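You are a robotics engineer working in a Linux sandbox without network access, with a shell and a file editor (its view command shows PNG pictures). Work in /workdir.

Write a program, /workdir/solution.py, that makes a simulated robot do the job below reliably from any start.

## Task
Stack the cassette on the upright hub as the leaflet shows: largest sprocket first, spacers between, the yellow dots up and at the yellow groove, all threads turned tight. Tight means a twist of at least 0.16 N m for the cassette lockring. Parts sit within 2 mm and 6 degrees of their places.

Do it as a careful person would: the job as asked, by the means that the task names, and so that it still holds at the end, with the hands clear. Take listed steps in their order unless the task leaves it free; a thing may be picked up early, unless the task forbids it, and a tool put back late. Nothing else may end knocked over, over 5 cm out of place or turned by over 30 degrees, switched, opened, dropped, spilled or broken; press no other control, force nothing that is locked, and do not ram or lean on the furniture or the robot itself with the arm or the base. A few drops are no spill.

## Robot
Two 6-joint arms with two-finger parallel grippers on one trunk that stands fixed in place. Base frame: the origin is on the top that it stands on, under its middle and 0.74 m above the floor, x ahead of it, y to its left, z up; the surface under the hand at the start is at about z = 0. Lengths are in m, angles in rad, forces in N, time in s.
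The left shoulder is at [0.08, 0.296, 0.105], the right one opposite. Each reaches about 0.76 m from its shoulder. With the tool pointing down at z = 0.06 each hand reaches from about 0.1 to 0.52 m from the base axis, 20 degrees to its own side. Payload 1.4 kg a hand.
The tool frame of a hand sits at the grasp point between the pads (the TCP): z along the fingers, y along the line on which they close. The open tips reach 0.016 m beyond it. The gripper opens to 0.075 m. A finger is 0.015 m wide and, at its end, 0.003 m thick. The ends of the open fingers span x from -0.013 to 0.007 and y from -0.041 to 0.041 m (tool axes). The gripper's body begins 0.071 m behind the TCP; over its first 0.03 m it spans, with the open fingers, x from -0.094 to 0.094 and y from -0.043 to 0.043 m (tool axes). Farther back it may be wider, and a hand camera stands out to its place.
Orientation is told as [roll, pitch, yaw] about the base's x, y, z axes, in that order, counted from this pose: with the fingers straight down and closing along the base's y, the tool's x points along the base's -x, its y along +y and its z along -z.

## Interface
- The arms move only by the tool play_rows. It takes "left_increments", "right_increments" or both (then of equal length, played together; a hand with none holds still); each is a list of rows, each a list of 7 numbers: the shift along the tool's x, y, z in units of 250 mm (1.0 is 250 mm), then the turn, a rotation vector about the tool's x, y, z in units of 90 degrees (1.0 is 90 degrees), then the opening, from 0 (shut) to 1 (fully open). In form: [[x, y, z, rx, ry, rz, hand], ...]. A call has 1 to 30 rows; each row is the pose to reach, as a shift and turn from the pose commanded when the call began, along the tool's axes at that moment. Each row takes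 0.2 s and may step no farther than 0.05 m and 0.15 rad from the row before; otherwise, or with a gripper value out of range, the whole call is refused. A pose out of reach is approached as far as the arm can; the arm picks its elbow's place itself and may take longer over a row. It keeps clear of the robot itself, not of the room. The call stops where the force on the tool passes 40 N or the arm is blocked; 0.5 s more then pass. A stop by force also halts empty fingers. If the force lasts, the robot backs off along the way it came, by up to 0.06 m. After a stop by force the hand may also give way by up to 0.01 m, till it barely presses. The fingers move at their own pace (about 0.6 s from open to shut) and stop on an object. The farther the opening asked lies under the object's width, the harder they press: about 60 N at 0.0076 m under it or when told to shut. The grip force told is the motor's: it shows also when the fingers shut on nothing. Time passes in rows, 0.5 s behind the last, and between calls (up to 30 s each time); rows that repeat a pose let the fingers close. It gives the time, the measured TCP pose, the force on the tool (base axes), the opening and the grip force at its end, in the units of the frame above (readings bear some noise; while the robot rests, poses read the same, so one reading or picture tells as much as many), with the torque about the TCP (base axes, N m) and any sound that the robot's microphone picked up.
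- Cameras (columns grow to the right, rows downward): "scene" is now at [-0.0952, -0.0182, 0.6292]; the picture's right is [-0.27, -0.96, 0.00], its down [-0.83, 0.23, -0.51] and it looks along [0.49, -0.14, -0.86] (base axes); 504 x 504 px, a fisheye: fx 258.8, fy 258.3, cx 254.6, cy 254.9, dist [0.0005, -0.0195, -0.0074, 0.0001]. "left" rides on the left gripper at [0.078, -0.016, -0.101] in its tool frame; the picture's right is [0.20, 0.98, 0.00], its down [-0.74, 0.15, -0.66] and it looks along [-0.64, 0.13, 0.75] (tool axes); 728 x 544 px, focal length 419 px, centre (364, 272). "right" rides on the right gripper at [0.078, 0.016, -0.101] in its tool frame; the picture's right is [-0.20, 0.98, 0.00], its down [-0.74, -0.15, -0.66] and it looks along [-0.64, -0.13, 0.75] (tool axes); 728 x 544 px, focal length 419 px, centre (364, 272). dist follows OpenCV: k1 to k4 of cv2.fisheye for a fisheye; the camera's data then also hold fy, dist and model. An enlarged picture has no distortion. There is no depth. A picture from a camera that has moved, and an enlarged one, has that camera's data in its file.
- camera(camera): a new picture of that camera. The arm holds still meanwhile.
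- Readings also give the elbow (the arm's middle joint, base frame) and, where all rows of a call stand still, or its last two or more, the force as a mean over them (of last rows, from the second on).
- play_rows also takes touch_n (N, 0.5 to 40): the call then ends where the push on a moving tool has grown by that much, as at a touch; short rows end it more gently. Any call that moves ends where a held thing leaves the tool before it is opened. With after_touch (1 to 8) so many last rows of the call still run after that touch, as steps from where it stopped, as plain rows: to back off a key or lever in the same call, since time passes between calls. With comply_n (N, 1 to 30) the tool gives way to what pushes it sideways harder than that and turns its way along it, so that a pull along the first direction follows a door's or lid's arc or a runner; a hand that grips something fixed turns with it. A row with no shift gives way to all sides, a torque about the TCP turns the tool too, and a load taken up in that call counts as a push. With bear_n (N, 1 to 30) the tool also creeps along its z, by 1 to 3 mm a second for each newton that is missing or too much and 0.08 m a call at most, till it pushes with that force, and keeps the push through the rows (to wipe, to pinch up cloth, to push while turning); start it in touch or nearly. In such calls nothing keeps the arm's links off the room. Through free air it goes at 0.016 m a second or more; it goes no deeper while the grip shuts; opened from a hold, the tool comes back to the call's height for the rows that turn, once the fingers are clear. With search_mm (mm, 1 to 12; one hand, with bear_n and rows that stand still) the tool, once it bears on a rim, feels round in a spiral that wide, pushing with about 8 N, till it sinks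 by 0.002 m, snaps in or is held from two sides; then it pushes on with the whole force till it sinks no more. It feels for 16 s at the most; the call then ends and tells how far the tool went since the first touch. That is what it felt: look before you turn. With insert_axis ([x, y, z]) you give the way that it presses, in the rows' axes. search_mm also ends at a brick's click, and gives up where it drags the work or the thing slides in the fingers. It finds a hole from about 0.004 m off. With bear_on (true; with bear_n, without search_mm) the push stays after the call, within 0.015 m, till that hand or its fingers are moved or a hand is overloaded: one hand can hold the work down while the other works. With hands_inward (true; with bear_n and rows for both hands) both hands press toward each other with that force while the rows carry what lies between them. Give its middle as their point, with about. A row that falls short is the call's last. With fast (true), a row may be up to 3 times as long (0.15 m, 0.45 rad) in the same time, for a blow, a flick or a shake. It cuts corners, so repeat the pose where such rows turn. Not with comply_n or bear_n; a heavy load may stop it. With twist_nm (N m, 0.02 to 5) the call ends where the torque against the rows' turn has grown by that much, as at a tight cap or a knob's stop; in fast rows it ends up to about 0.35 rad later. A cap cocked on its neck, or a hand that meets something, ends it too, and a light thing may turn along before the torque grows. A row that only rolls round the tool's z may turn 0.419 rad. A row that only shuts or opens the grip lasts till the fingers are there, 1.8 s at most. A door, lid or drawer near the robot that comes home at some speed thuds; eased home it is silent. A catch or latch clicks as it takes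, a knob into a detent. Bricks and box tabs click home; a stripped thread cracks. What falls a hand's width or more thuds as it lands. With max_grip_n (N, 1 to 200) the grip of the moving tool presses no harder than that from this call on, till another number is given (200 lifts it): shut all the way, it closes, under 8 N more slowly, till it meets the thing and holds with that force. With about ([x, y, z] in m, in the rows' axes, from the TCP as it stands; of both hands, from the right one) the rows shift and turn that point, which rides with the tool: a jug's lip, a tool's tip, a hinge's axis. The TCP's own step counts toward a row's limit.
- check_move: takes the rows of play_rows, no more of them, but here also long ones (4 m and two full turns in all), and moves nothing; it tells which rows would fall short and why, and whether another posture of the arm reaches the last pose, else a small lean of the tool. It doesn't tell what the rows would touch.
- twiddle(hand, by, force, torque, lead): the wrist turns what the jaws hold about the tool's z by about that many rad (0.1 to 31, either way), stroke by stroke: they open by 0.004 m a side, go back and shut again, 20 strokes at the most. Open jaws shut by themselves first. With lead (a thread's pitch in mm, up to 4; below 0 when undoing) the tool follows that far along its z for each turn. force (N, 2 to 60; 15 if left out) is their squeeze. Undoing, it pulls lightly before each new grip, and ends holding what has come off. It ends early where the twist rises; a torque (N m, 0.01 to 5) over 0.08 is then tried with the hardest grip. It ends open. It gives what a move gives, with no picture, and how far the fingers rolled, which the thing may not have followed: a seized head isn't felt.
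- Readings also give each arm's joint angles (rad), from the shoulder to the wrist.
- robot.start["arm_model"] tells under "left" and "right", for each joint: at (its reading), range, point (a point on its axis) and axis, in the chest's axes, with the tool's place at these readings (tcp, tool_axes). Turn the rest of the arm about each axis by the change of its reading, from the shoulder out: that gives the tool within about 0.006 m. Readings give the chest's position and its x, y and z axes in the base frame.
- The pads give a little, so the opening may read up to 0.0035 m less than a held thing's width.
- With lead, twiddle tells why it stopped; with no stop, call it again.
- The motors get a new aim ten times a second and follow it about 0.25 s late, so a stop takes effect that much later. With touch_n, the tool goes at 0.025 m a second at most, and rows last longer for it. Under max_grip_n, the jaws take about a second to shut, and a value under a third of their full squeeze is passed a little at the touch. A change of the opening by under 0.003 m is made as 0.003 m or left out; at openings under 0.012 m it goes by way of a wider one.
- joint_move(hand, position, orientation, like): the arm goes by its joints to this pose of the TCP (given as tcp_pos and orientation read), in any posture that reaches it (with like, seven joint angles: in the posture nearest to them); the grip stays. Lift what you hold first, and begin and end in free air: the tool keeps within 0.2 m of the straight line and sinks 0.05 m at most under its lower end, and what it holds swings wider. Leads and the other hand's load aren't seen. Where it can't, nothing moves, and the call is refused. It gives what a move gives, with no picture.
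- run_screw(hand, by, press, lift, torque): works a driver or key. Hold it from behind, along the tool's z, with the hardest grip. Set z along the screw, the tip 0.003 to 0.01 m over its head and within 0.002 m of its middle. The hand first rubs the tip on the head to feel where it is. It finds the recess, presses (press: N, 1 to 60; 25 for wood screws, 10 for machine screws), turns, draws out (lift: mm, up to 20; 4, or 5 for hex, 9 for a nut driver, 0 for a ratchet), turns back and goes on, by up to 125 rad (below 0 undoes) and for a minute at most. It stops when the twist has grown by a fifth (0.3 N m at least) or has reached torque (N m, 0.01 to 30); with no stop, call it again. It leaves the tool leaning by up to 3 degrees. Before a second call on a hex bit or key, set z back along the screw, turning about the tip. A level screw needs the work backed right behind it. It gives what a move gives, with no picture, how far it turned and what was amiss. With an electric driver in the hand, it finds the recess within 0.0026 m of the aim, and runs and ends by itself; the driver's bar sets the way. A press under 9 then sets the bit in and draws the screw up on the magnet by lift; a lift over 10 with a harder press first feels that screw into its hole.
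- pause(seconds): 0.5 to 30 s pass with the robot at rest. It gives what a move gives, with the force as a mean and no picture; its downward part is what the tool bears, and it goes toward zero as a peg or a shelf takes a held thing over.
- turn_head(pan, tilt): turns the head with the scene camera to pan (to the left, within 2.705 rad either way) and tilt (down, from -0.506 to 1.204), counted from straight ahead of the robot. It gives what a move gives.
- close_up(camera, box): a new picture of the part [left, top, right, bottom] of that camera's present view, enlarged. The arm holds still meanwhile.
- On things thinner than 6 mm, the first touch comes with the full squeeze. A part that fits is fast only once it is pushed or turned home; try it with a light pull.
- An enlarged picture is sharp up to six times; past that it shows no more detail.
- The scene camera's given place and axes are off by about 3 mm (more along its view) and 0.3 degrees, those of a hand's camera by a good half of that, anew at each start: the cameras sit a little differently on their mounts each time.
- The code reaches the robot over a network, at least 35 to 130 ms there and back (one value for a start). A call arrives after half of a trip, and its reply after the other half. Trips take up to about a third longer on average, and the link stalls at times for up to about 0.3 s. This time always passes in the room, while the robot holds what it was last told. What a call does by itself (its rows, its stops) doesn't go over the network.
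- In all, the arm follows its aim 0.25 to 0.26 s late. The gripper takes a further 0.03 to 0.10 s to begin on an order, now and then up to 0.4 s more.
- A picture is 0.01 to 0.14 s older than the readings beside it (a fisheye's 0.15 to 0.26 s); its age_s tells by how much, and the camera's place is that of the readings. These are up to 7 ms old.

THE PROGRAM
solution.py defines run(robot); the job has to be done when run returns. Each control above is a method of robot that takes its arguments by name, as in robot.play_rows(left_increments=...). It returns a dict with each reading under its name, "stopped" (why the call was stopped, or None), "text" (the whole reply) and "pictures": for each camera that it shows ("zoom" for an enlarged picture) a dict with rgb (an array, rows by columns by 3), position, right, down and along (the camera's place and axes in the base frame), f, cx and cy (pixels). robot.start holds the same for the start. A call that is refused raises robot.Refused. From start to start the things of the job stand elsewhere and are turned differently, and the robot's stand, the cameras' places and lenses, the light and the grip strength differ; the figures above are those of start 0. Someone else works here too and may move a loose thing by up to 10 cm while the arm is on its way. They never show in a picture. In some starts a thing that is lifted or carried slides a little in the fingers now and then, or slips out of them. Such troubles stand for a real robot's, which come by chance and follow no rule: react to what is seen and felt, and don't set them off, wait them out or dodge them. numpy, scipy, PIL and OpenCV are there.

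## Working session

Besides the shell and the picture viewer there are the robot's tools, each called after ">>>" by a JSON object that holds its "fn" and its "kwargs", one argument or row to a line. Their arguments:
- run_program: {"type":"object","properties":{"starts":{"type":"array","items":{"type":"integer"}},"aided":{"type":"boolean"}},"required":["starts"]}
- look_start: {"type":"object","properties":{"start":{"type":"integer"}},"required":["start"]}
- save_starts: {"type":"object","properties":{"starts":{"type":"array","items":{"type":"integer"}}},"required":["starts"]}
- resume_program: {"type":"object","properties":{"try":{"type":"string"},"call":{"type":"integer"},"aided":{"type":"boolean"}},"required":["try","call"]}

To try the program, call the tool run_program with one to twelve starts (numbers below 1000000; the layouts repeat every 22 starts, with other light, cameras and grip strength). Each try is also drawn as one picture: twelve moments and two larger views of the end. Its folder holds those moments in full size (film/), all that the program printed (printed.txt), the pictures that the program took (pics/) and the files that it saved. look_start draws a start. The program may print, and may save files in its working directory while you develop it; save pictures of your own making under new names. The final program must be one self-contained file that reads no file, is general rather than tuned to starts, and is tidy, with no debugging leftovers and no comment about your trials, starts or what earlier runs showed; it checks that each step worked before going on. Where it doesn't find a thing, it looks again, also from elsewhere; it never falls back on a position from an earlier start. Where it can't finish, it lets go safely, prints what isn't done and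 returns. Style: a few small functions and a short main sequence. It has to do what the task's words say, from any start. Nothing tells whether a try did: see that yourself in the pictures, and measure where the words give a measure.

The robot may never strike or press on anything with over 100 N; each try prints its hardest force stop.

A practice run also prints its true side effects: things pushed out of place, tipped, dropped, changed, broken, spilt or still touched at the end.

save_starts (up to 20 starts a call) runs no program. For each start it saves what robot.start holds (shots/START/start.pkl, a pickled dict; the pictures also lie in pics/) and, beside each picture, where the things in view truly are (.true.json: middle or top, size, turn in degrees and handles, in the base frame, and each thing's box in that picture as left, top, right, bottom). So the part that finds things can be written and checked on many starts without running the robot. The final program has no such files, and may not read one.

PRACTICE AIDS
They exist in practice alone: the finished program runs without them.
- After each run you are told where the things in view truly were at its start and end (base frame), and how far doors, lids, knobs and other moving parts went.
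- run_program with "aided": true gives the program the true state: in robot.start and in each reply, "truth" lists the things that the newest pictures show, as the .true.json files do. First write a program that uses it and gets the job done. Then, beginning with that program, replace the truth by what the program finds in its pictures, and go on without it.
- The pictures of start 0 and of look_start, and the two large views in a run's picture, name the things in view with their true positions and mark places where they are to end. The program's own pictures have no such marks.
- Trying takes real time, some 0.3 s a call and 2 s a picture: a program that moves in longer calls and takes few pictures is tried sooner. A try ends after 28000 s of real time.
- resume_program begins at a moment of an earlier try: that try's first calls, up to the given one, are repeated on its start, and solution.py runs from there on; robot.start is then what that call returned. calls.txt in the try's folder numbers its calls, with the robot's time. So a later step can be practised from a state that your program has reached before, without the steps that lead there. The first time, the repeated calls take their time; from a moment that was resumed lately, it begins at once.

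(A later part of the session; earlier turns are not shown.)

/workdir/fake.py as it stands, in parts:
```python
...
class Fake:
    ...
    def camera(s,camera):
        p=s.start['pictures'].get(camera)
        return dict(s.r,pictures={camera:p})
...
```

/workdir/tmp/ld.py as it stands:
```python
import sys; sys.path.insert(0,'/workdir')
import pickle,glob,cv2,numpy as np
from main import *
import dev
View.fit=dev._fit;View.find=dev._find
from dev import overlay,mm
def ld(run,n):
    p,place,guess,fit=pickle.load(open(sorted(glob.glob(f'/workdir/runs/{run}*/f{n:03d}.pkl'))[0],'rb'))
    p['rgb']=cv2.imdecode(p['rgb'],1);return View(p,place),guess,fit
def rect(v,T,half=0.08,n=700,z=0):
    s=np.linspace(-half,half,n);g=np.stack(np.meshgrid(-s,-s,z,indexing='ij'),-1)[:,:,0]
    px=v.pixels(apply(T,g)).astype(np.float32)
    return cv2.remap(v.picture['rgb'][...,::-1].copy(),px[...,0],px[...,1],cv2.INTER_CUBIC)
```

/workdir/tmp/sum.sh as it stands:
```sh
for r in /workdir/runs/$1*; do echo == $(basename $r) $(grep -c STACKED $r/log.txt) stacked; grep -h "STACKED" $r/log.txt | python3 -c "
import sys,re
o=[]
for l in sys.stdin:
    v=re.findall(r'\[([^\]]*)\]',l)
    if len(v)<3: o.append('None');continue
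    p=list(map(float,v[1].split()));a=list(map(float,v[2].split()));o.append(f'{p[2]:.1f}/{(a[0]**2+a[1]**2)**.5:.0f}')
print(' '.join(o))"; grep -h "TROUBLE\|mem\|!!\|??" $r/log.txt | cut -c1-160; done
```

>>> {"fn": "run_program", "kwargs": {
  "starts": [245,246,248,250,252,254,256,257,260,262]
}}

```text
start 245: the program ran to its end; ended at 1526 s after 748 calls; force stops 0; side effects: none; picture: runs/045_start245/film.png
truly, at the start (base frame, m): thirty six tooth sprocket middle [0.368, 0.136, 0.086], turned 73.0 degrees; sprocket spacer middle [0.386, -0.167, 0.027], turned -92.0 degrees; thirty two tooth sprocket middle [0.331, 0.147, 0.078], turned 73.0 degrees; sprocket spacer middle [0.384, -0.239, 0.027], turned -92.0 degrees; twenty eight tooth sprocket middle [0.295, 0.159, 0.07], turned 73.0 degrees; sprocket spacer middle [0.381, -0.311, 0.027], turned -92.0 degrees; twenty four tooth sprocket middle [0.258, 0.17, 0.062], turned 73.0 degrees; sprocket spacer middle [0.379, -0.383, 0.027], turned -92.0 degrees; twenty one tooth sprocket middle [0.221, 0.181, 0.056], turned 73.0 degrees; sprocket spacer middle [0.377, -0.455, 0.027], turned -92.0 degrees; eighteen tooth sprocket middle [0.185, 0.192, 0.05], turned 73.0 degrees; sprocket spacer middle [0.315, -0.201, 0.027], turned -92.0 degrees; sixteen tooth sprocket middle [0.148, 0.203, 0.046], turned 73.0 degrees; sprocket spacer middle [0.313, -0.273, 0.027], turned -92.0 degrees; fourteen tooth sprocket middle [0.234, -0.174, 0.025], turned -92.0 degrees; sprocket spacer middle [0.31, -0.345, 0.027], turned -92.0 degrees
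truly, at the end (base frame, m): thirty six tooth sprocket middle [0.26, -0.035, 0.126], turned -90.0 degrees; thirty two tooth sprocket middle [0.26, -0.035, 0.13], turned -90.0 degrees; twenty eight tooth sprocket middle [0.26, -0.035, 0.134], turned -90.0 degrees; twenty four tooth sprocket middle [0.26, -0.035, 0.138], turned -90.0 degrees; sprocket spacer middle [0.26, -0.035, 0.155], turned -38.0 degrees; twenty one tooth sprocket middle [0.26, -0.035, 0.142], turned -90.0 degrees; sprocket spacer middle [0.26, -0.035, 0.159], turned -59.0 degrees; eighteen tooth sprocket middle [0.26, -0.035, 0.145], turned -90.0 degrees; sixteen tooth sprocket middle [0.26, -0.035, 0.149], turned -91.0 degrees; fourteen tooth sprocket middle [0.26, -0.035, 0.153], turned -91.0 degrees; twelve tooth sprocket middle [0.26, -0.035, 0.157], turned -90.0 degrees; eleven tooth sprocket middle [0.26, -0.035, 0.161], turned -90.0 degrees; cassette lockring middle [0.26, -0.035, 0.163], turned 69.0 degrees
The cassette is stacked and the lockring is tight.

start 246: the program ran to its end; ended at 1667 s after 846 calls; force stops 0; side effects: none; picture: runs/045_start246/film.png
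truly, at the start (base frame, m): thirty six tooth sprocket middle [0.39, -0.043, 0.086], turned 59.0 degrees; sprocket spacer middle [0.343, -0.355, 0.027], turned -92.0 degrees; thirty two tooth sprocket middle [0.357, -0.023, 0.078], turned 59.0 degrees; sprocket spacer middle [0.34, -0.427, 0.027], turned -92.0 degrees; twenty eight tooth sprocket middle [0.324, -0.003, 0.07], turned 59.0 degrees; sprocket spacer middle [0.337, -0.499, 0.027], turned -92.0 degrees; twenty four tooth sprocket middle [0.291, 0.016, 0.062], turned 59.0 degrees; sprocket spacer middle [0.334, -0.571, 0.027], turned -92.0 degrees; twenty one tooth sprocket middle [0.258, 0.036, 0.056], turned 59.0 degrees; sprocket spacer middle [0.332, -0.643, 0.027], turned -92.0 degrees; eighteen tooth sprocket middle [0.225, 0.056, 0.05], turned 59.0 degrees; sprocket spacer middle [0.272, -0.388, 0.027], turned -92.0 degrees; sixteen tooth sprocket middle [0.193, 0.075, 0.046], turned 59.0 degrees; sprocket spacer middle [0.269, -0.46, 0.027], turned -92.0 degrees; fourteen tooth sprocket middle [0.191, -0.361, 0.025], turned -92.0 degrees; sprocket spacer middle [0.266, -0.532, 0.027], turned -92.0 degrees
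truly, at the end (base frame, m): thirty six tooth sprocket middle [0.31, -0.185, 0.126], turned -90.0 degrees; thirty two tooth sprocket middle [0.31, -0.185, 0.13], turned -90.0 degrees; twenty eight tooth sprocket middle [0.31, -0.185, 0.134], turned -90.0 degrees; twenty four tooth sprocket middle [0.31, -0.185, 0.138], turned -90.0 degrees; sprocket spacer middle [0.31, -0.185, 0.155], turned -40.0 degrees; twenty one tooth sprocket middle [0.31, -0.185, 0.142], turned -90.0 degrees; sprocket spacer middle [0.31, -0.185, 0.159], turned -62.0 degrees; eighteen tooth sprocket middle [0.31, -0.185, 0.145], turned -90.0 degrees; sixteen tooth sprocket middle [0.31, -0.185, 0.149], turned -90.0 degrees; fourteen tooth sprocket middle [0.31, -0.185, 0.153], turned -90.0 degrees; twelve tooth sprocket middle [0.31, -0.185, 0.157], turned -90.0 degrees; eleven tooth sprocket middle [0.31, -0.185, 0.161], turned -90.0 degrees; cassette lockring middle [0.31, -0.185, 0.163], turned 51.0 degrees
The cassette is stacked and the lockring is tight.

start 248: the program ran to its end; ended at 1478 s after 762 calls; force stops 0; side effects: none; picture: runs/045_start248/film.png
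truly, at the start (base frame, m): thirty six tooth sprocket middle [0.327, 0.131, 0.086], turned 94.0 degrees; sprocket spacer middle [0.39, -0.234, 0.027], turned -81.0 degrees; thirty two tooth sprocket middle [0.289, 0.128, 0.078], turned 94.0 degrees; sprocket spacer middle [0.401, -0.305, 0.027], turned -81.0 degrees; twenty eight tooth sprocket middle [0.251, 0.125, 0.07], turned 94.0 degrees; sprocket spacer middle [0.413, -0.376, 0.027], turned -81.0 degrees; twenty four tooth sprocket middle [0.212, 0.122, 0.062], turned 94.0 degrees; sprocket spacer middle [0.424, -0.447, 0.027], turned -81.0 degrees; twenty one tooth sprocket middle [0.174, 0.12, 0.056], turned 94.0 degrees; sprocket spacer middle [0.435, -0.518, 0.027], turned -81.0 degrees; eighteen tooth sprocket middle [0.136, 0.117, 0.05], turned 94.0 degrees; sprocket spacer middle [0.326, -0.28, 0.027], turned -81.0 degrees; sixteen tooth sprocket middle [0.098, 0.114, 0.046], turned 94.0 degrees; sprocket spacer middle [0.338, -0.351, 0.027], turned -81.0 degrees; fourteen tooth sprocket middle [0.242, -0.27, 0.025], turned -81.0 degrees; sprocket spacer middle [0.349, -0.423, 0.027], turned -81.0 degrees
truly, at the end (base frame, m): thirty six tooth sprocket middle [0.31, -0.085, 0.126], turned -89.0 degrees; thirty two tooth sprocket middle [0.31, -0.085, 0.13], turned -90.0 degrees; twenty eight tooth sprocket middle [0.31, -0.085, 0.134], turned -90.0 degrees; twenty four tooth sprocket middle [0.31, -0.085, 0.138], turned -91.0 degrees; sprocket spacer middle [0.31, -0.085, 0.155], turned -20.0 degrees; twenty one tooth sprocket middle [0.31, -0.085, 0.142], turned -91.0 degrees; sprocket spacer middle [0.31, -0.085, 0.159], turned -20.0 degrees; eighteen tooth sprocket middle [0.31, -0.085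, 0.145], turned -91.0 degrees; sixteen tooth sprocket middle [0.31, -0.085, 0.149], turned -91.0 degrees; fourteen tooth sprocket middle [0.31, -0.085, 0.153], turned -90.0 degrees; twelve tooth sprocket middle [0.31, -0.085, 0.157], turned -90.0 degrees; eleven tooth sprocket middle [0.31, -0.085, 0.161], turned -90.0 degrees; cassette lockring middle [0.31, -0.085, 0.163], turned 70.0 degrees
The cassette is stacked and the lockring is tight.

start 250: the program ran to its end; ended at 1509 s after 749 calls; force stops 0; side effects: none; picture: runs/045_start250/film.png
truly, at the start (base frame, m): thirty six tooth sprocket middle [0.409, 0.187, 0.086], turned 119.0 degrees; sprocket spacer middle [0.397, -0.246, 0.027], turned -103.0 degrees; thirty two tooth sprocket middle [0.375, 0.168, 0.078], turned 119.0 degrees; sprocket spacer middle [0.381, -0.317, 0.027], turned -103.0 degrees; twenty eight tooth sprocket middle [0.342, 0.149, 0.07], turned 119.0 degrees; sprocket spacer middle [0.365, -0.387, 0.027], turned -103.0 degrees; twenty four tooth sprocket middle [0.309, 0.131, 0.062], turned 119.0 degrees; sprocket spacer middle [0.349, -0.457, 0.027], turned -103.0 degrees; twenty one tooth sprocket middle [0.275, 0.112, 0.056], turned 119.0 degrees; eighteen tooth sprocket middle [0.241, 0.093, 0.05], turned 119.0 degrees; sixteen tooth sprocket middle [0.208, 0.074, 0.046], turned 119.0 degrees; fourteen tooth sprocket middle [0.246, -0.224, 0.025], turned -103.0 degrees; twelve tooth sprocket middle [0.226, -0.312, 0.025], turned -103.0 degrees; cassette lockring middle [0.189, -0.478, 0.025], turned -103.0 degrees; amber reflector middle [0.35, 0.323, 0.039], turned -90.0 degrees; red pedal body middle [0.425, 0.375, 0.06], turned -90.0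 degrees
truly, at the end (base frame, m): thirty six tooth sprocket middle [0.31, -0.085, 0.126], turned -90.0 degrees; thirty two tooth sprocket middle [0.31, -0.085, 0.13], turned -90.0 degrees; twenty eight tooth sprocket middle [0.31, -0.085, 0.134], turned -90.0 degrees; twenty four tooth sprocket middle [0.31, -0.085, 0.138], turned -90.0 degrees; sprocket spacer middle [0.31, -0.085, 0.155], turned -41.0 degrees; twenty one tooth sprocket middle [0.31, -0.085, 0.142], turned -90.0 degrees; sprocket spacer middle [0.31, -0.085, 0.159], turned -30.0 degrees; eighteen tooth sprocket middle [0.31, -0.085, 0.145], turned -90.0 degrees; sixteen tooth sprocket middle [0.31, -0.085, 0.149], turned -90.0 degrees; fourteen tooth sprocket middle [0.31, -0.085, 0.153], turned -90.0 degrees; twelve tooth sprocket middle [0.31, -0.085, 0.157], turned -90.0 degrees; eleven tooth sprocket middle [0.31, -0.085, 0.161], turned -90.0 degrees; cassette lockring middle [0.31, -0.085, 0.163], turned 52.0 degrees
The cassette is stacked and the lockring is tight.

start 252: the program ran to its end; ended at 1560 s after 813 calls; force stops 0; side effects: none; picture: runs/045_start252/film.png
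truly, at the start (base frame, m): thirty six tooth sprocket middle [0.313, 0.044, 0.086], turned 102.0 degrees; sprocket spacer middle [0.329, -0.344, 0.027], turned -91.0 degrees; thirty two tooth sprocket middle [0.275, 0.036, 0.078], turned 102.0 degrees; sprocket spacer middle [0.328, -0.416, 0.027], turned -91.0 degrees; twenty eight tooth sprocket middle [0.238, 0.029, 0.07], turned 102.0 degrees; sprocket spacer middle [0.327, -0.488, 0.027], turned -91.0 degrees; twenty four tooth sprocket middle [0.201, 0.021, 0.062], turned 102.0 degrees; sprocket spacer middle [0.326, -0.56, 0.027], turned -91.0 degrees; twenty one tooth sprocket middle [0.162, 0.013, 0.056], turned 102.0 degrees; sprocket spacer middle [0.325, -0.632, 0.027], turned -91.0 degrees; eighteen tooth sprocket middle [0.125, 0.005, 0.05], turned 102.0 degrees; sprocket spacer middle [0.259, -0.38, 0.027], turned -91.0 degrees; sixteen tooth sprocket middle [0.088, -0.003, 0.046], turned 102.0 degrees; sprocket spacer middle [0.258, -0.452, 0.027], turned -91.0 degrees; fourteen tooth sprocket middle [0.177, -0.354, 0.025], turned -91.0 degrees; sprocket spacer middle [0.257, -0.524, 0.027], turned -91.0 degrees
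truly, at the end (base frame, m): thirty six tooth sprocket middle [0.31, -0.185, 0.126], turned -90.0 degrees; thirty two tooth sprocket middle [0.31, -0.185, 0.13], turned -90.0 degrees; twenty eight tooth sprocket middle [0.31, -0.185, 0.134], turned -90.0 degrees; twenty four tooth sprocket middle [0.31, -0.185, 0.138], turned -90.0 degrees; sprocket spacer middle [0.31, -0.185, 0.155], turned -40.0 degrees; twenty one tooth sprocket middle [0.31, -0.185, 0.142], turned -90.0 degrees; sprocket spacer middle [0.31, -0.185, 0.159], turned -41.0 degrees; eighteen tooth sprocket middle [0.31, -0.185, 0.145], turned -90.0 degrees; sixteen tooth sprocket middle [0.31, -0.185, 0.149], turned -90.0 degrees; fourteen tooth sprocket middle [0.31, -0.185, 0.153], turned -90.0 degrees; twelve tooth sprocket middle [0.31, -0.185, 0.157], turned -90.0 degrees; eleven tooth sprocket middle [0.31, -0.185, 0.161], turned -90.0 degrees; cassette lockring middle [0.31, -0.185, 0.163], turned 51.0 degrees
The cassette is stacked and the lockring is tight.

start 254: the program ran to its end; ended at 127 s after 52 calls; force stops 0; side effects: none; picture: runs/045_start254/film.png
truly, at the start (base frame, m): thirty six tooth sprocket middle [0.316, 0.075, 0.086], turned 64.0 degrees; sprocket spacer middle [0.416, -0.262, 0.027], turned -109.0 degrees; thirty two tooth sprocket middle [0.282, 0.092, 0.078], turned 64.0 degrees; sprocket spacer middle [0.392, -0.33, 0.027], turned -109.0 degrees; twenty eight tooth sprocket middle [0.247, 0.109, 0.07], turned 64.0 degrees; sprocket spacer middle [0.368, -0.398, 0.027], turned -109.0 degrees; twenty four tooth sprocket middle [0.213, 0.125, 0.062], turned 64.0 degrees; sprocket spacer middle [0.344, -0.466, 0.027],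 turned -109.0 degrees; twenty one tooth sprocket middle [0.178, 0.142, 0.056], turned 64.0 degrees; eighteen tooth sprocket middle [0.144, 0.159, 0.05], turned 64.0 degrees; sprocket spacer middle [0.338, -0.273, 0.027], turned -109.0 degrees; sixteen tooth sprocket middle [0.11, 0.176, 0.046], turned 64.0 degrees; sprocket spacer middle [0.314, -0.341, 0.027], turned -109.0 degrees; fourteen tooth sprocket middle [0.269, -0.223, 0.025], turned -109.0 degrees; sprocket spacer middle [0.29, -0.409, 0.027], turned -109.0 degrees; twelve tooth sprocket middle [0.239, -0.308, 0.025], turned -109.0 degrees
truly, at the end (base frame, m): thirty six tooth sprocket middle [0.456, 0.027, 0.001], turned -53.0 degrees; thirty two tooth sprocket middle [0.282, 0.092, 0.078], turned 64.0 degrees; twenty eight tooth sprocket middle [0.247, 0.109, 0.07], turned 64.0 degrees; twenty four tooth sprocket middle [0.213, 0.125, 0.062], turned 64.0 degrees; twenty one tooth sprocket middle [0.178, 0.142, 0.057], turned 64.0 degrees; eighteen tooth sprocket middle [0.144, 0.159, 0.051], turned 64.0 degrees; sixteen tooth sprocket middle [0.11, 0.176, 0.047], turned 64.0 degrees; fourteen tooth sprocket middle [0.269, -0.223, 0.025], turned -109.0 degrees; twelve tooth sprocket middle [0.239, -0.308, 0.025], turned -109.0 degrees; eleven tooth sprocket middle [0.211, -0.388, 0.026], turned -109.0 degrees; cassette lockring middle [0.183, -0.468, 0.025], turned -109.0 degrees; sprocket board middle [0.212, 0.126, 0.014], turned -116.0 degrees; amber reflector middle [0.35, 0.323, 0.039], turned -90.0 degrees; small pedal bearing middle [0.225, 0.319, 0.023], turned -90.0 degrees; dust cap middle [0.285, 0.345, 0.022], turned -90.0 degrees; bronze sleeve middle [0.35, 0.375, 0.053], turned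 -90.0 degrees
Stopped: the 36 tooth sprocket is not seen in the hand. Not done: the 36 tooth sprocket and all that comes after it.

start 256: the program ran to its end; ended at 1511 s after 758 calls; force stops 0; side effects: none; picture: runs/045_start256/film.png
truly, at the start (base frame, m): thirty six tooth sprocket middle [0.377, 0.1, 0.086], turned 88.0 degrees; sprocket spacer middle [0.429, -0.277, 0.027], turned -106.0 degrees; thirty two tooth sprocket middle [0.339, 0.102, 0.078], turned 88.0 degrees; sprocket spacer middle [0.41, -0.347, 0.027], turned -106.0 degrees; twenty eight tooth sprocket middle [0.301, 0.103, 0.07], turned 88.0 degrees; sprocket spacer middle [0.39, -0.416, 0.027], turned -106.0 degrees; twenty four tooth sprocket middle [0.262, 0.104, 0.062], turned 88.0 degrees; sprocket spacer middle [0.37, -0.485, 0.027], turned -106.0 degrees; twenty one tooth sprocket middle [0.223, 0.105, 0.056], turned 88.0 degrees; eighteen tooth sprocket middle [0.185, 0.106, 0.05], turned 88.0 degrees; sprocket spacer middle [0.352, -0.293, 0.027], turned -106.0 degrees; sixteen tooth sprocket middle [0.147, 0.108, 0.046], turned 88.0 degrees; sprocket spacer middle [0.332, -0.362, 0.027], turned -106.0 degrees; fourteen tooth sprocket middle [0.28, -0.248, 0.025], turned -106.0 degrees; sprocket spacer middle [0.313, -0.432, 0.027], turned -106.0 degrees; twelve tooth sprocket middle [0.255, -0.334, 0.025], turned -106.0 degrees
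truly, at the end (base frame, m): thirty six tooth sprocket middle [0.31, -0.085, 0.126], turned -90.0 degrees; thirty two tooth sprocket middle [0.31, -0.085, 0.13], turned -90.0 degrees; twenty eight tooth sprocket middle [0.31, -0.085, 0.134], turned -89.0 degrees; twenty four tooth sprocket middle [0.31, -0.085, 0.138], turned -90.0 degrees; sprocket spacer middle [0.31, -0.085, 0.155], turned -30.0 degrees; twenty one tooth sprocket middle [0.31, -0.085, 0.142], turned -90.0 degrees; sprocket spacer middle [0.31, -0.085, 0.159], turned -21.0 degrees; eighteen tooth sprocket middle [0.31, -0.085, 0.145], turned -90.0 degrees; sixteen tooth sprocket middle [0.31, -0.085, 0.149], turned -90.0 degrees; fourteen tooth sprocket middle [0.31, -0.085, 0.153], turned -90.0 degrees; twelve tooth sprocket middle [0.31, -0.085, 0.157], turned -90.0 degrees; eleven tooth sprocket middle [0.31, -0.085, 0.161], turned -90.0 degrees; cassette lockring middle [0.31, -0.085, 0.163], turned 42.0 degrees
The cassette is stacked and the lockring is tight.

start 257: the program ran to its end; ended at 1959 s after 960 calls; force stops 0; side effects: none; picture: runs/045_start257/film.png
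truly, at the start (base frame, m): thirty six tooth sprocket middle [0.35, 0.157, 0.086], turned 108.0 degrees; sprocket spacer middle [0.379, -0.174, 0.027], turned -92.0 degrees; thirty two tooth sprocket middle [0.314, 0.145, 0.078], turned 108.0 degrees; sprocket spacer middle [0.376, -0.246, 0.027], turned -92.0 degrees; twenty eight tooth sprocket middle [0.277, 0.133, 0.07], turned 109.0 degrees; sprocket spacer middle [0.373, -0.318, 0.027], turned -92.0 degrees; twenty four tooth sprocket middle [0.241, 0.121, 0.062], turned 108.0 degrees; sprocket spacer middle [0.371, -0.39, 0.027], turned -92.0 degrees; twenty one tooth sprocket middle [0.204, 0.109, 0.056], turned 108.0 degrees; sprocket spacer middle [0.368, -0.462, 0.027], turned -92.0 degrees; eighteen tooth sprocket middle [0.168, 0.097, 0.05], turned 108.0 degrees; sixteen tooth sprocket middle [0.132, 0.085, 0.046], turned 108.0 degrees; fourteen tooth sprocket middle [0.227, -0.18, 0.025], turned -92.0 degrees; twelve tooth sprocket middle [0.223, -0.27, 0.025], turned -92.0 degrees; sprocket spacer middle [0.299, -0.423, 0.027], turned -92.0 degrees; red pedal body middle [0.375, 0.425, 0.06], turned -90.0 degrees
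truly, at the end (base frame, m): thirty six tooth sprocket middle [0.26, -0.035, 0.126], turned -90.0 degrees; thirty two tooth sprocket middle [0.26, -0.035, 0.13], turned -90.0 degrees; twenty eight tooth sprocket middle [0.26, -0.035, 0.134], turned -90.0 degrees; twenty four tooth sprocket middle [0.26, -0.035, 0.138], turned -90.0 degrees; sprocket spacer middle [0.26, -0.035, 0.155], turned 0.0 degrees; twenty one tooth sprocket middle [0.26, -0.035, 0.142], turned -90.0 degrees; sprocket spacer middle [0.26, -0.035, 0.159], turned -10.0 degrees; eighteen tooth sprocket middle [0.26, -0.035, 0.145], turned -90.0 degrees; sixteen tooth sprocket middle [0.26, -0.035, 0.149], turned -90.0 degrees; fourteen tooth sprocket middle [0.26, -0.035, 0.153], turned -90.0 degrees; twelve tooth sprocket middle [0.26, -0.035, 0.157], turned -90.0 degrees; eleven tooth sprocket middle [0.26, -0.035, 0.161], turned -90.0 degrees; cassette lockring middle [0.26, -0.035, 0.163], turned 84.0 degrees
The cassette is stacked and the lockring is tight.

start 260: the program ran to its end; ended at 1637 s after 822 calls; force stops 0; side effects: none; picture: runs/045_start260/film.png
truly, at the start (base frame, m): thirty six tooth sprocket middle [0.452, -0.024, 0.086], turned 93.0 degrees; sprocket spacer middle [0.319, -0.333, 0.027], turned -85.0 degrees; thirty two tooth sprocket middle [0.414, -0.026, 0.078], turned 93.0 degrees; sprocket spacer middle [0.325, -0.405, 0.027], turned -85.0 degrees; twenty eight tooth sprocket middle [0.376, -0.028, 0.07], turned 93.0 degrees; sprocket spacer middle [0.331, -0.476, 0.027], turned -85.0 degrees; twenty four tooth sprocket middle [0.338, -0.03, 0.062], turned 93.0 degrees; sprocket spacer middle [0.337, -0.548, 0.027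], turned -85.0 degrees; twenty one tooth sprocket middle [0.299, -0.032, 0.056], turned 93.0 degrees; sprocket spacer middle [0.344, -0.62, 0.027], turned -85.0 degrees; eighteen tooth sprocket middle [0.261, -0.034, 0.05], turned 93.0 degrees; sprocket spacer middle [0.252, -0.375, 0.027], turned -85.0 degrees; sixteen tooth sprocket middle [0.223, -0.036, 0.046], turned 93.0 degrees; sprocket spacer middle [0.258, -0.447, 0.027], turned -85.0 degrees; fourteen tooth sprocket middle [0.169, -0.358, 0.025], turned -85.0 degrees; sprocket spacer middle [0.265, -0.518, 0.027], turned -85.0 degrees
truly, at the end (base frame, m): thirty six tooth sprocket middle [0.31, -0.185, 0.126], turned -90.0 degrees; thirty two tooth sprocket middle [0.31, -0.185, 0.13], turned -90.0 degrees; twenty eight tooth sprocket middle [0.31, -0.185, 0.134], turned -90.0 degrees; twenty four tooth sprocket middle [0.31, -0.185, 0.138], turned -90.0 degrees; sprocket spacer middle [0.31, -0.185, 0.155], turned -90.0 degrees; twenty one tooth sprocket middle [0.31, -0.185, 0.142], turned -90.0 degrees; sprocket spacer middle [0.31, -0.185, 0.159], turned -40.0 degrees; eighteen tooth sprocket middle [0.31, -0.185, 0.145], turned -90.0 degrees; sixteen tooth sprocket middle [0.31, -0.185, 0.149], turned -90.0 degrees; fourteen tooth sprocket middle [0.31, -0.185, 0.153], turned -90.0 degrees; twelve tooth sprocket middle [0.31, -0.185, 0.157], turned -90.0 degrees; eleven tooth sprocket middle [0.31, -0.185, 0.161], turned -90.0 degrees; cassette lockring middle [0.31, -0.185, 0.163], turned 60.0 degrees
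The cassette is stacked and the lockring is tight.

start 262: the program ran to its end; ended at 1077 s after 503 calls; force stops 0; side effects: none; picture: runs/045_start262/film.png
truly, at the start (base frame, m): thirty six tooth sprocket middle [0.394, 0.154, 0.086], turned 90.0 degrees; sprocket spacer middle [0.329, -0.128, 0.027], turned -84.0 degrees; thirty two tooth sprocket middle [0.356, 0.155, 0.078], turned 90.0 degrees; twenty eight tooth sprocket middle [0.318, 0.155, 0.07], turned 90.0 degrees; sprocket spacer middle [0.345, -0.272, 0.027], turned -84.0 degrees; twenty four tooth sprocket middle [0.28, 0.155, 0.062], turned 90.0 degrees; sprocket spacer middle [0.353, -0.343, 0.027], turned -84.0 degrees; twenty one tooth sprocket middle [0.241, 0.155, 0.056], turned 90.0 degrees; sprocket spacer middle [0.361, -0.415, 0.027], turned -84.0 degrees; eighteen tooth sprocket middle [0.203, 0.156, 0.05], turned 90.0 degrees; sprocket spacer middle [0.263, -0.172, 0.027], turned -84.0 degrees; sixteen tooth sprocket middle [0.165, 0.156, 0.046], turned 90.0 degrees; sprocket spacer middle [0.271, -0.244, 0.027], turned -84.0 degrees; fourteen tooth sprocket middle [0.179, -0.157, 0.025], turned -84.0 degrees; sprocket spacer middle [0.279, -0.315, 0.027], turned -84.0 degrees; twelve tooth sprocket middle [0.189, -0.247, 0.025], turned -84.0 degrees
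truly, at the end (base frame, m): thirty six tooth sprocket middle [0.31, 0.015, 0.126], turned -90.0 degrees; thirty two tooth sprocket middle [0.31, 0.015, 0.13], turned -90.0 degrees; twenty eight tooth sprocket middle [0.31, 0.015, 0.134], turned -90.0 degrees; sprocket spacer middle [0.31, 0.015, 0.151], turned -31.0 degrees; twenty four tooth sprocket middle [0.31, 0.015, 0.138], turned -90.0 degrees; sprocket spacer middle [0.353, -0.343, 0.027], turned -84.0 degrees; twenty one tooth sprocket middle [0.31, 0.015, 0.142], turned -90.0 degrees; eighteen tooth sprocket middle [0.31, 0.015, 0.145], turned -90.0 degrees; sixteen tooth sprocket middle [0.31, 0.015, 0.149], turned -90.0 degrees; fourteen tooth sprocket middle [0.179, -0.158, 0.026], turned -84.0 degrees; eleven tooth sprocket middle [0.199, -0.331, 0.026], turned -84.0 degrees; cassette lockring middle [0.208, -0.416, 0.025], turned -84.0 degrees; spacer board middle [0.266, -0.28, 0.015], turned -84.0 degrees; sprocket board middle [0.279, 0.155, 0.014], turned -90.0 degrees; cassette leaflet middle [0.54, -0.127, 0.133], turned -85.0 degrees
Stopped: the 14 tooth sprocket does not go on the hub. Not done: the 14 tooth sprocket and all that comes after it.
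```

```bash
cd /workdir; cp main.py tmp/main_045.py; bash tmp/sum.sh 045
```

```text
== 045_start245 20 stacked
-0.3/0 0.5/0 1.0/4 0.5/0 -0.6/1 0.3/0 -0.5/1 0.7/0 -0.6/1 0.5/0 -0.7/1 0.6/0 -0.8/0 0.1/0 -0.4/1 -0.1/1 -0.3/2 -0.6/1 -0.5/1 -1.2/1
[732 1501s 2436r]   !! play_rows stopped in row 3 (right hand): the torque grew by the amount asked; the commanded pose is now the measured one []
[741 1513s 2492r]   !! play_rows stopped in row 3 (right hand): the torque grew by the amount asked; the commanded pose is now the measured one []
[748 1526s 2523r] mem 232 cpu 102.516508186
== 045_start246 20 stacked
0.0/0 0.9/0 0.2/0 0.5/0 -0.1/0 0.7/0 -0.1/0 0.3/0 -0.2/0 0.3/0 -0.3/0 0.4/0 -0.4/1 0.2/0 -0.3/1 -0.3/0 -0.5/0 -0.8/1 -0.5/1 -1.3/0
[101 211s 231r]   ?? trouble ('the right hand touches something',) ['settle', 'lift_from_slot', 'fetch_racked']
[829 1643s 2608r]   !! play_rows stopped in row 10 (right hand): the torque grew by the amount asked; the commanded pose is now the measured one []
[840 1656s 2686r]   !! play_rows stopped in row 3 (right hand): the torque grew by the amount asked; the commanded pose is now the measured one []
[846 1666s 2708r] mem 249 cpu 102.243257806
== 045_start248 20 stacked
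-0.5/0 0.2/0 -0.2/1 0.0/0 -0.5/0 0.3/0 -0.8/0 0.0/0 -0.8/0 0.1/0 -0.7/0 0.1/0 -0.9/1 -0.4/0 -0.4/0 -0.6/0 -0.9/0 -0.9/1 -0.7/0 -1.4/0
[446 937s 1164r]   ?? trouble ('the 14 tooth sprocket does not go on the hub',) ['put_on_by_edge', 'stack', 'stack', 'run']
[456 954s 1182r]   ?? trouble ('the 14 tooth sprocket does not go on the hub',) ['put_on_by_edge', 'stack', 'stack', 'run']
[744 1454s 1978r]   !! play_rows stopped in row 5 (right hand): the torque grew by the amount asked; the commanded pose is now the measured one []
[755 1467s 2049r]   !! play_rows stopped in row 3 (right hand): the torque grew by the amount asked; the commanded pose is now the measured one []
[762 1478s 2080r] mem 236 cpu 94.181592329
== 045_start250 20 stacked
0.4/0 1.6/2 1.4/4 1.3/2 -0.0/0 1.5/2 -0.1/0 1.3/2 -0.1/0 1.2/2 -0.1/1 1.2/2 -0.6/0 1.0/2 -0.3/2 0.5/2 -0.3/2 -0.5/2 -0.5/2 -1.2/1
[732 1484s 2765r]   !! play_rows stopped in row 6 (right hand): the torque grew by the amount asked; the commanded pose is now the measured one []
[742 1498s 2842r]   !! play_rows stopped in row 4 (right hand): the torque grew by the amount asked; the commanded pose is now the measured one []
[749 1509s 2864r] mem 219 cpu 92.857878624
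== 045_start252 20 stacked
0.3/0 0.9/1 0.1/0 0.6/0 -0.3/0 0.8/0 -0.3/0 0.7/0 -0.5/0 0.5/0 -0.6/0 0.4/0 -0.6/1 0.1/0 -0.6/1 -0.1/0 -0.7/0 -0.5/1 -0.5/1 -1.3/0
[47 118s 120r]   ?? trouble ('the right hand touches something',) ['settle', 'lift_from_slot', 'fetch_racked']
[798 1538s 2358r]   !! play_rows stopped in row 20 (right hand): the torque grew by the amount asked; the commanded pose is now the measured one []
[807 1549s 2406r]   !! play_rows stopped in row 3 (right hand): the torque grew by the amount asked; the commanded pose is now the measured one []
[813 1560s 2421r] mem 248 cpu 97.665684012
== 045_start254 0 stacked

[37 88s 90r]   !! play_rows stopped in row 11 (left hand): the held thing left the tool; the commanded pose is now the measured one []
[37 88s 90r]   ?? trouble ('the left arm was held up',) ['follow', 'travel', 'put_on_pinched', 'stack']
[43 101s 107r]   ?? trouble ('the 36 tooth sprocket is not seen in the hand',) ['seen_pinch', 'put_on_pinched', 'stack']
[43 101s 107r] TROUBLE the 36 tooth sprocket is not seen in the hand ['stack', 'put_on_pinched', 'seen_pinch']
[52 127s 122r] mem 212 cpu 15.309809207
== 045_start256 20 stacked
-0.3/0 0.8/0 1.0/4 0.5/0 0.1/0 0.7/0 -0.2/0 0.5/0 -0.5/0 0.4/0 -0.5/0 0.3/0 -0.7/1 0.3/0 -0.5/1 -0.2/0 -0.9/1 -0.7/1 -0.5/1 -1.3/0
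[453 977s 1258r]   ?? trouble ('the 14 tooth sprocket does not go on the hub',) ['put_on_by_edge', 'stack', 'stack', 'run']
[740 1487s 2168r]   !! play_rows stopped in row 11 (right hand): the torque grew by the amount asked; the commanded pose is now the measured one []
[751 1500s 2244r]   !! play_rows stopped in row 3 (right hand): the torque grew by the amount asked; the commanded pose is now the measured one []
[758 1511s 2269r] mem 221 cpu 95.041969348
== 045_start257 20 stacked
0.1/0 0.4/0 1.0/5 0.3/0 -0.7/0 0.4/0 -0.7/0 0.6/0 -0.5/0 0.4/0 -0.7/0 0.5/0 -1.0/0 -0.1/0 -0.7/1 -0.4/0 -0.6/1 -0.7/1 -0.8/1 -1.4/1
[59 141s 151r]   ?? trouble ('the right hand touches something',) ['settle', 'lift_from_slot', 'fetch_racked']
[85 195s 208r]   ?? trouble ('the right hand touches something',) ['settle', 'lift_from_slot', 'fetch_racked']
[105 244s 270r]   ?? trouble ('the right hand touches something',) ['settle', 'lift_from_slot', 'fetch_racked']
[716 1532s 1735r]   ?? trouble ('the 12 tooth sprocket does not go on the hub',) ['put_on_by_edge', 'stack', 'stack', 'run']
[944 1935s 2713r]   !! play_rows stopped in row 7 (right hand): the torque grew by the amount asked; the commanded pose is now the measured one []
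[953 1946s 2759r]   !! play_rows stopped in row 3 (right hand): the torque grew by the amount asked; the commanded pose is now the measured one []
[960 1959s 2777r] mem 257 cpu 140.975782729
== 045_start260 20 stacked
-0.1/0 0.5/0 -0.3/0 0.7/0 -0.6/0 0.7/0 -0.4/0 -0.1/0 -0.5/0 0.0/0 -0.7/0 0.1/0 -0.6/1 -0.2/0 -0.4/1 -0.6/0 -0.8/0 -1.2/1 -0.7/1 -1.5/0
[806 1613s 2860r]   !! play_rows stopped in row 6 (right hand): the torque grew by the amount asked; the commanded pose is now the measured one []
[816 1626s 2920r]   !! play_rows stopped in row 2 (right hand): the torque grew by the amount asked; the commanded pose is now the measured one []
[822 1637s 2942r] mem 226 cpu 100.861829902
== 045_start262 14 stacked
-0.6/0 0.4/0 1.8/3 0.4/0 -0.4/0 0.3/0 0.1/1 0.3/0 -0.1/0 0.1/0 -0.2/1 0.0/0 -0.7/0 0.1/0
[449 982s 1200r]   ?? trouble ('the 14 tooth sprocket does not go on the hub',) ['put_on_by_edge', 'stack', 'stack', 'run']
[458 997s 1217r]   ?? trouble ('the 14 tooth sprocket does not go on the hub',) ['put_on_by_edge', 'stack', 'stack', 'run']
[467 1012s 1233r]   ?? trouble ('the 14 tooth sprocket does not go on the hub',) ['put_on_by_edge', 'stack', 'stack', 'run']
[477 1030s 1252r]   ?? trouble ('the 14 tooth sprocket does not go on the hub',) ['put_on_by_edge', 'stack', 'stack', 'run']
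[487 1048s 1270r]   ?? trouble ('the 14 tooth sprocket does not go on the hub',) ['put_on_by_edge', 'stack', 'stack', 'run']
[496 1064s 1284r]   ?? trouble ('the 14 tooth sprocket does not go on the hub',) ['put_on_by_edge', 'stack', 'stack', 'run']
[496 1064s 1284r] TROUBLE the 14 tooth sprocket does not go on the hub ['stack', 'put_on_by_edge']
[503 1077s 1293r] mem 226 cpu 88.74645553
```

```bash
cd /workdir && cut -c1-220 runs/045_start254/log.txt | tail -32; tail -25 runs/045_start254/calls.txt | cut -c1-200
```

```text
[1 0s 1r] f001 __init__ share 0.81 off [ 0.6  0.1 -1.2] [-0.  -0.   0.1] at [396.1 296.5 113.3]
[2 0s 2r] f002 __init__ share 0.93 off [-0.2  0.   0.2] [ 0.  0. -0.] at [ 397.5 -297.5  118.2]
[11 20s 20r] f003 find_hub share 1.0 off [ 3.3 -0.   2.9] [-0.  0. -0.] at [308.1 -82.4 164.3]
[11 20s 20r] f004 find_hub share 1.0 off [-0.  0.  0.] [-0.   0.  -0.1] at [310.  -82.8 162. ]
[14 32s 30r] f005 calibrate share 0.87 off [ 3.2 -0.6  3.5] [-1.   6.1  3.4] at [306.8 -82.1 165.5]
[16 36s 34r] f006 calibrate share 0.71 off [ 4.4  2.2 -2.4] [-0.2  0.6 -0.1] at [305.6 -85.  159.6]
[18 42s 41r] f007 calibrate share 0.85 off [-2.6  1.5  1.1] [-0.1  0.5  0.5] at [312.7 -84.2 163.1]
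[18 42s 41r] error right [-0.39  0.23 -0.06  3.33 -0.27  4.27] [10.79  1.5  -4.  ]
[23 58s 54r] f008 calibrate share 0.82 off [-3.   1.7 -3.8] [-2.2 -1.2  3.7] at [313.  -84.5 158.2]
[25 60s 57r] f009 calibrate share 0.84 off [-2.4 -1.   1.4] [-1.   1.1 -2.1] at [312.4 -81.8 163.4]
[27 66s 62r] f010 calibrate share 0.72 off [0.4 0.7 0.4] [0.2 0.2 3. ] at [309.6 -83.5 162.4]
[27 66s 62r] error left [-0.12  0.14 -0.05 -1.07 -2.35  2.19] [ 0.08  7.74 -0.64]
[27 66s 62r] CHECKPOINT 0 call 27
[27 66s 62r] plan 36 left from -10 tip 65 side 1 turn 0 rolled 0.0 0.3
[29 73s 70r] f011 spot_racked share 0.79 off [-2.   1.9 -6.1] [-1.9  1.6  0.8] at [317.5  76.7  84.5]
[29 73s 70r] plan 36 left from -10 tip 65 side 1 turn 0 rolled 0.8 0.2
[34 82s 79r] pinch_racked left P [341.7 124.9 125.9] lag [-0.1  0.9 -0. ] [0.  0.1 0.1] F [0.1, 0.5, 0.4] w 1.0 54.7
[36 84s 84r] lift_from_slot left P [329.2 131.3 145.4] lag [-0.6  1.9 -3.2] [0.5 0.6 0.2] F [2.8, -2.0, 0.6] w 1.0 55.2
[37 88s 90r]   !! play_rows stopped in row 11 (left hand): the held thing left the tool; the commanded pose is now the measured one []
[37 88s 90r]   ?? trouble ('the left arm was held up',) ['follow', 'travel', 'put_on_pinched', 'stack']
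[40 99s 101r] f012 find_hub_again share 0.91 off [-2.1 -1.2 -2.5] [-0.4  0.1 -0.3] at [312.2 -81.6 159.5]
[42 101s 105r] f013 seen_pinch share 0.15 off [-2.9 -8.7 -0.6] [ 4.1  1.8 -1.8] at [313.1 -75.4 181.7]
[43 101s 107r] f014 seen_pinch share 0.11 off [ -6.3 -10.2   4.5] [ 0.2 -3.3  3. ] at [316.5 -73.8 186.8]
[43 101s 107r]   ?? trouble ('the 36 tooth sprocket is not seen in the hand',) ['seen_pinch', 'put_on_pinched', 'stack']
[43 101s 107r] TROUBLE the 36 tooth sprocket is not seen in the hand ['stack', 'put_on_pinched', 'seen_pinch']
[43 101s 107r] CHECKPOINT end call 43
[52 127s 122r] mem 212 cpu 15.309809207
28 73.1 s play_rows
29 73.2 s close_up
30 77.6 s play_rows
31 79.0 s play_rows
32 79.7 s play_rows
33 80.9 s play_rows
34 81.6 s play_rows
35 83.2 s play_rows
36 83.9 s play_rows
37 87.5 s play_rows
38 92.8 s play_rows
39 99.2 s play_rows
40 99.3 s close_up
41 101.0 s play_rows
42 101.0 s close_up
43 101.8 s close_up
44 103.6 s play_rows
45 110.0 s play_rows
46 117.4 s play_rows
47 118.7 s play_rows
48 121.7 s play_rows
49 122.8 s play_rows
50 124.5 s play_rows
51 125.4 s play_rows
52 126.8 s play_rows
```

View /workdir/runs/045_start254/film.png

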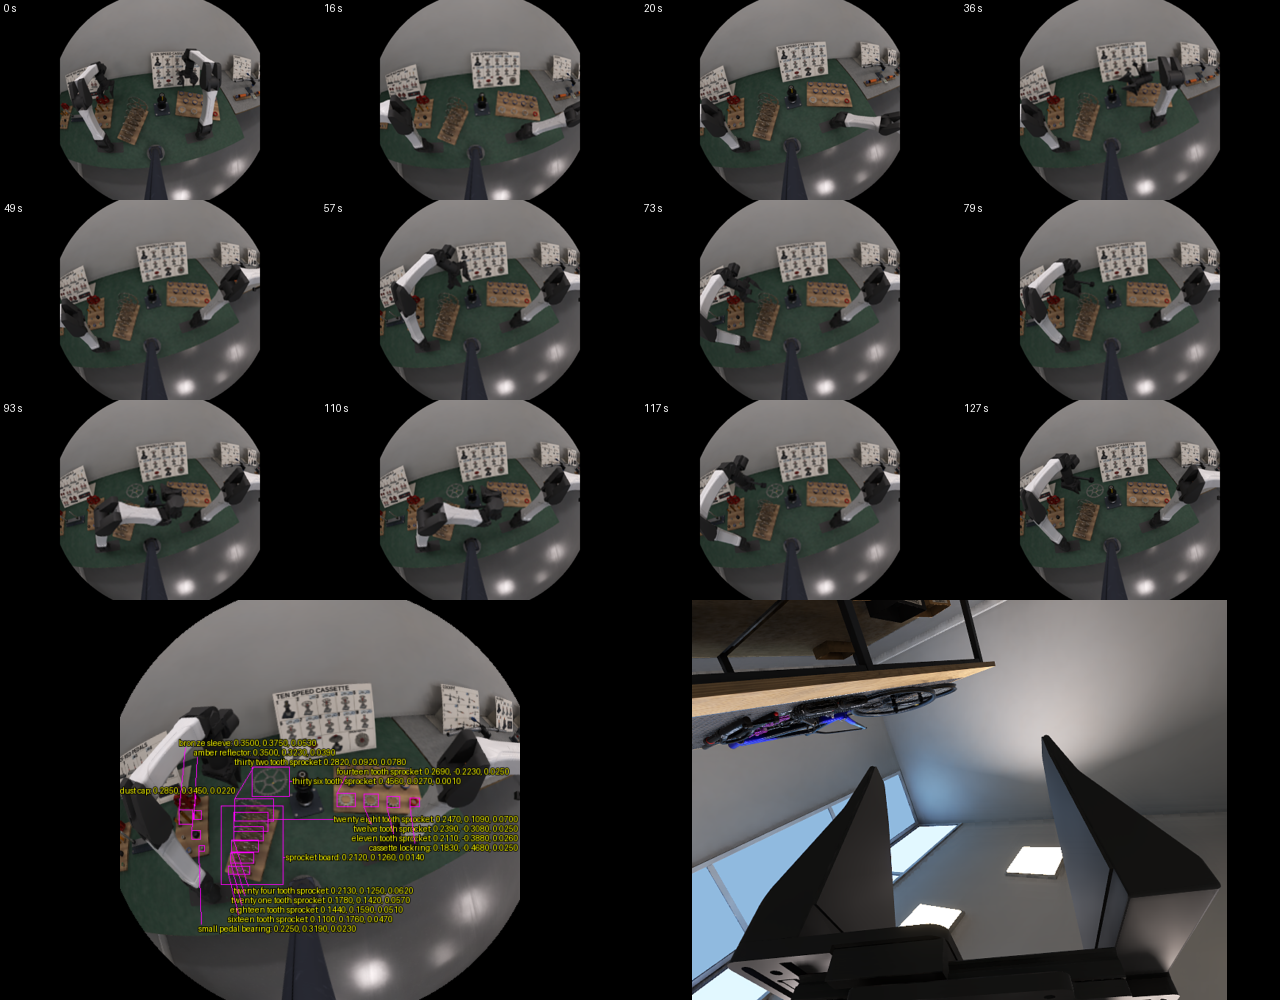

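```bash
cd /workdir && ls runs/045_start254 runs/045_start254/film runs/045_start254/pics | head -80; cat runs/045_start254/printed.txt; cat tmp/ck.py
```

```text
runs/045_start254:
calls.txt
ck_0.pkl
ck_end.pkl
f001.pkl
f001___init__.jpg
f002.pkl
f002___init__.jpg
f003.pkl
f003_find_hub.jpg
f004.pkl
f004_find_hub.jpg
f005.pkl
f005_calibrate.jpg
f006.pkl
f006_calibrate.jpg
f007.pkl
f007_calibrate.jpg
f008.pkl
f008_calibrate.jpg
f009.pkl
f009_calibrate.jpg
f010.pkl
f010_calibrate.jpg
f011.pkl
f011_spot_racked.jpg
f012.pkl
f012_find_hub_again.jpg
f013.pkl
f013_seen_pinch.jpg
f014.pkl
f014_seen_pinch.jpg
film
film.png
log.txt
pics
printed.txt
solution.py

runs/045_start254/film:
00_0s.png
01_16s.png
02_20s.png
03_36s.png
04_49s.png
05_57s.png
06_73s.png
07_79s.png
08_93s.png
09_110s.png
10_117s.png
11_127s.png

runs/045_start254/pics:
000_left.json
000_left.png
000_right.json
000_right.png
000_scene.json
000_scene.png
001_left.json
001_left.png
002_right.json
002_right.png
012_scene.json
012_scene.png
013_zoom.json
013_zoom.png
017_zoom.json
017_zoom.png
020_zoom.json
020_zoom.png
023_zoom.json
023_zoom.png
030_zoom.json
030_zoom.png
032_zoom.json
032_zoom.png
035_zoom.json
035_zoom.png
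Stopped: the 36 tooth sprocket is not seen in the hand. Not done: the 36 tooth sprocket and all that comes after it.
import sys; sys.path.insert(0,'/workdir');sys.path.insert(0,'/workdir/tmp')
from ld import *
import dev,time
dev.note=lambda *a:None
def ck(run,name='end'): return dev.restore(None,run,name)[0]
def why(arm,q,width=None,near=()):
    plate=Solid(pose(arm.base*(1,1,0)),[.034,.093,.049]);q=np.array([q]);width=width or max(arm.width,arm.opening)
    upper,fore,camera,grip=arm.balls(q,width,arm.error);hand,fingers=grip[:,:-14],grip[:,-14:]
    load=carried(arm.forward(q)@inv(arm.hold),arm.part.balls() if arm.part and not near else np.zeros((0,4)))
    parts=dict(upper=upper,fore=fore,cam=camera,hand=hand,fing=fingers);out={'play':0.005+0.15*np.minimum(q-LOW,HIGH-q).min()}
    if load.shape[1]: parts['load']=load
    other=arm.other.body()
    for k,b in parts.items():
        for n,s in arm.obstacles():
            if not (k=='fing' and n in near): out[f'{k}/{n}']=min(out.get(f'{k}/{n}',9),s.gap(b)[0])
        if not near: out[k+'/other']=gap_between(b,other)[0]-0.015
    upper,fore,camera,grip=arm.balls(q,width,0*arm.error);parts.update(upper=upper,fore=fore,cam=camera,hand=grip[:,:-14],fing=grip[:,-14:])
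    for k,b in parts.items():
        if k in('hand','fing','load'): out[k+'/foot']=plate.gap(b)[0]-.011;out[k+'/upper']=gap_between(b,upper)[0]-.011
        out[k+'/pole']=TRUNK.gap(b)[0]
    out['cam/foot']=plate.gap(camera)[0]-.002;out['cam/upper']=gap_between(camera,upper)[0]-.002
    return round(float(arm.room(q,width,near)[0])*1000,1),[(k,round(float(v)*1000,1)) for k,v in sorted(out.items(),key=lambda kv:kv[1])[:4]]
```

```bash
cd /workdir && cat > solution.py <<'E'
import pickle
def run(robot):
    print(robot.start['text'])
    r=robot.pause(seconds=1.0)
    print(r['text'])
    robot.camera(camera='scene'); robot.camera(camera='left')
E
```

```text
(no output)
```

>>> {"fn": "resume_program", "kwargs": {
  "try": "045_start254",
  "call": 37
}}

```text
start 254: the program ran to its end; ended at 89 s after 3 calls; force stops 0; side effects: none; picture: runs/046_start254/film.png
truly, at the start (base frame, m): thirty six tooth sprocket middle [0.316, 0.075, 0.086], turned 64.0 degrees; sprocket spacer middle [0.416, -0.262, 0.027], turned -109.0 degrees; thirty two tooth sprocket middle [0.282, 0.092, 0.078], turned 64.0 degrees; sprocket spacer middle [0.392, -0.33, 0.027], turned -109.0 degrees; twenty eight tooth sprocket middle [0.247, 0.109, 0.07], turned 64.0 degrees; sprocket spacer middle [0.368, -0.398, 0.027], turned -109.0 degrees; twenty four tooth sprocket middle [0.213, 0.125, 0.062], turned 64.0 degrees; sprocket spacer middle [0.344, -0.466, 0.027], turned -109.0 degrees; twenty one tooth sprocket middle [0.178, 0.142, 0.056], turned 64.0 degrees; eighteen tooth sprocket middle [0.144, 0.159, 0.05], turned 64.0 degrees; sprocket spacer middle [0.338, -0.273, 0.027], turned -109.0 degrees; sixteen tooth sprocket middle [0.11,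 0.176, 0.046], turned 64.0 degrees; sprocket spacer middle [0.314, -0.341, 0.027], turned -109.0 degrees; fourteen tooth sprocket middle [0.269, -0.223, 0.025], turned -109.0 degrees; sprocket spacer middle [0.29, -0.409, 0.027], turned -109.0 degrees; twelve tooth sprocket middle [0.239, -0.308, 0.025], turned -109.0 degrees
truly, at the end (base frame, m): thirty six tooth sprocket middle [0.456, 0.027, 0.001], turned -53.0 degrees; thirty two tooth sprocket middle [0.282, 0.092, 0.078], turned 64.0 degrees; twenty eight tooth sprocket middle [0.247, 0.109, 0.07], turned 64.0 degrees; twenty four tooth sprocket middle [0.213, 0.125, 0.062], turned 64.0 degrees; twenty one tooth sprocket middle [0.178, 0.142, 0.057], turned 64.0 degrees; eighteen tooth sprocket middle [0.144, 0.159, 0.051], turned 64.0 degrees; sixteen tooth sprocket middle [0.11, 0.176, 0.047], turned 64.0 degrees; fourteen tooth sprocket middle [0.269, -0.223, 0.025], turned -109.0 degrees; twelve tooth sprocket middle [0.239, -0.308, 0.025], turned -109.0 degrees; eleven tooth sprocket middle [0.211, -0.388, 0.026], turned -109.0 degrees; cassette lockring middle [0.183, -0.468, 0.025], turned -109.0 degrees; sprocket board middle [0.212, 0.126, 0.014], turned -116.0 degrees; amber reflector middle [0.35, 0.323, 0.039], turned -90.0 degrees; red pedal body middle [0.425, 0.375, 0.06], turned -90.0 degrees; bronze sleeve middle [0.35, 0.375, 0.053], turned -90.0 degrees; dust cap middle [0.285, 0.345, 0.022], turned -90.0 degrees
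time: 87.5
left_tcp_pos: [0.4056, 0.0668, 0.1914]
left_orientation: [-0.136, -0.952, 0.325]
left_wrist_force: [-0.6, -0.8, 0.2]
left_ft_torque: [0.0, 0.01, 0.04]
left_gripper_width: 0.0
left_gripper_force: 42.8
left_joint angles: [0.808, 0.086, 0.0, 1.677, 0.7, 2.309, 0.791]
left_elbow: [0.0891, 0.2689, 0.3678]
right_tcp_pos: [-0.1501, -0.7588, 0.368]
right_orientation: [0.004, -1.239, -2.002]
right_wrist_force: [0.5, 0.9, -0.8]
right_ft_torque: [-0.01, -0.01, 0.02]
right_gripper_width: 0.0751
right_gripper_force: 0.0
right_joint angles: [-2.002, 0.197, 0.0, 1.101, 0.604, 1.569, 0.0]
right_elbow: [0.03, -0.3651, 0.3641]
left joints allow a turn about the tool's z of: [2.967, -1.222]
chest position: [-0.0001, -0.0001, 0.105]
chest axes: [[1.0, 0.0, 0.0], [0.0, 1.0, 0.0], [0.0, 0.0, 1.0]]
head pan, tilt: [-0.298, 0.998]
stopped in row 11 (left hand): the held thing left the tool; the commanded pose is now the measured one
time: 89.0
left_tcp_pos: [0.4054, 0.0666, 0.1914]
left_orientation: [-0.136, -0.952, 0.325]
left_wrist_force: [-0.4, -0.2, -0.5]
left_mean force: [0.16, -0.39, 0.38]
left_ft_torque: [-0.04, -0.01, -0.02]
left_gripper_width: 0.0
left_gripper_force: 42.6
left_joint angles: [0.808, 0.086, 0.0, 1.677, 0.7, 2.309, 0.791]
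left_elbow: [0.0891, 0.2689, 0.3678]
right_tcp_pos: [-0.1501, -0.7588, 0.368]
right_orientation: [0.004, -1.239, -2.004]
right_wrist_force: [0.3, -0.2, 0.0]
right_mean force: [0.1, -0.28, 0.15]
right_ft_torque: [-0.02, -0.01, 0.02]
right_gripper_width: 0.0751
right_gripper_force: 0.0
right_joint angles: [-2.002, 0.197, 0.0, 1.101, 0.604, 1.569, 0.0]
right_elbow: [0.03, -0.3651, 0.3641]
chest position: [-0.0001, -0.0001, 0.105]
chest axes: [[1.0, 0.0, 0.0], [0.0, 1.0, 0.0], [0.0, 0.0, 1.0]]
head pan, tilt: [-0.298, 0.998]
```

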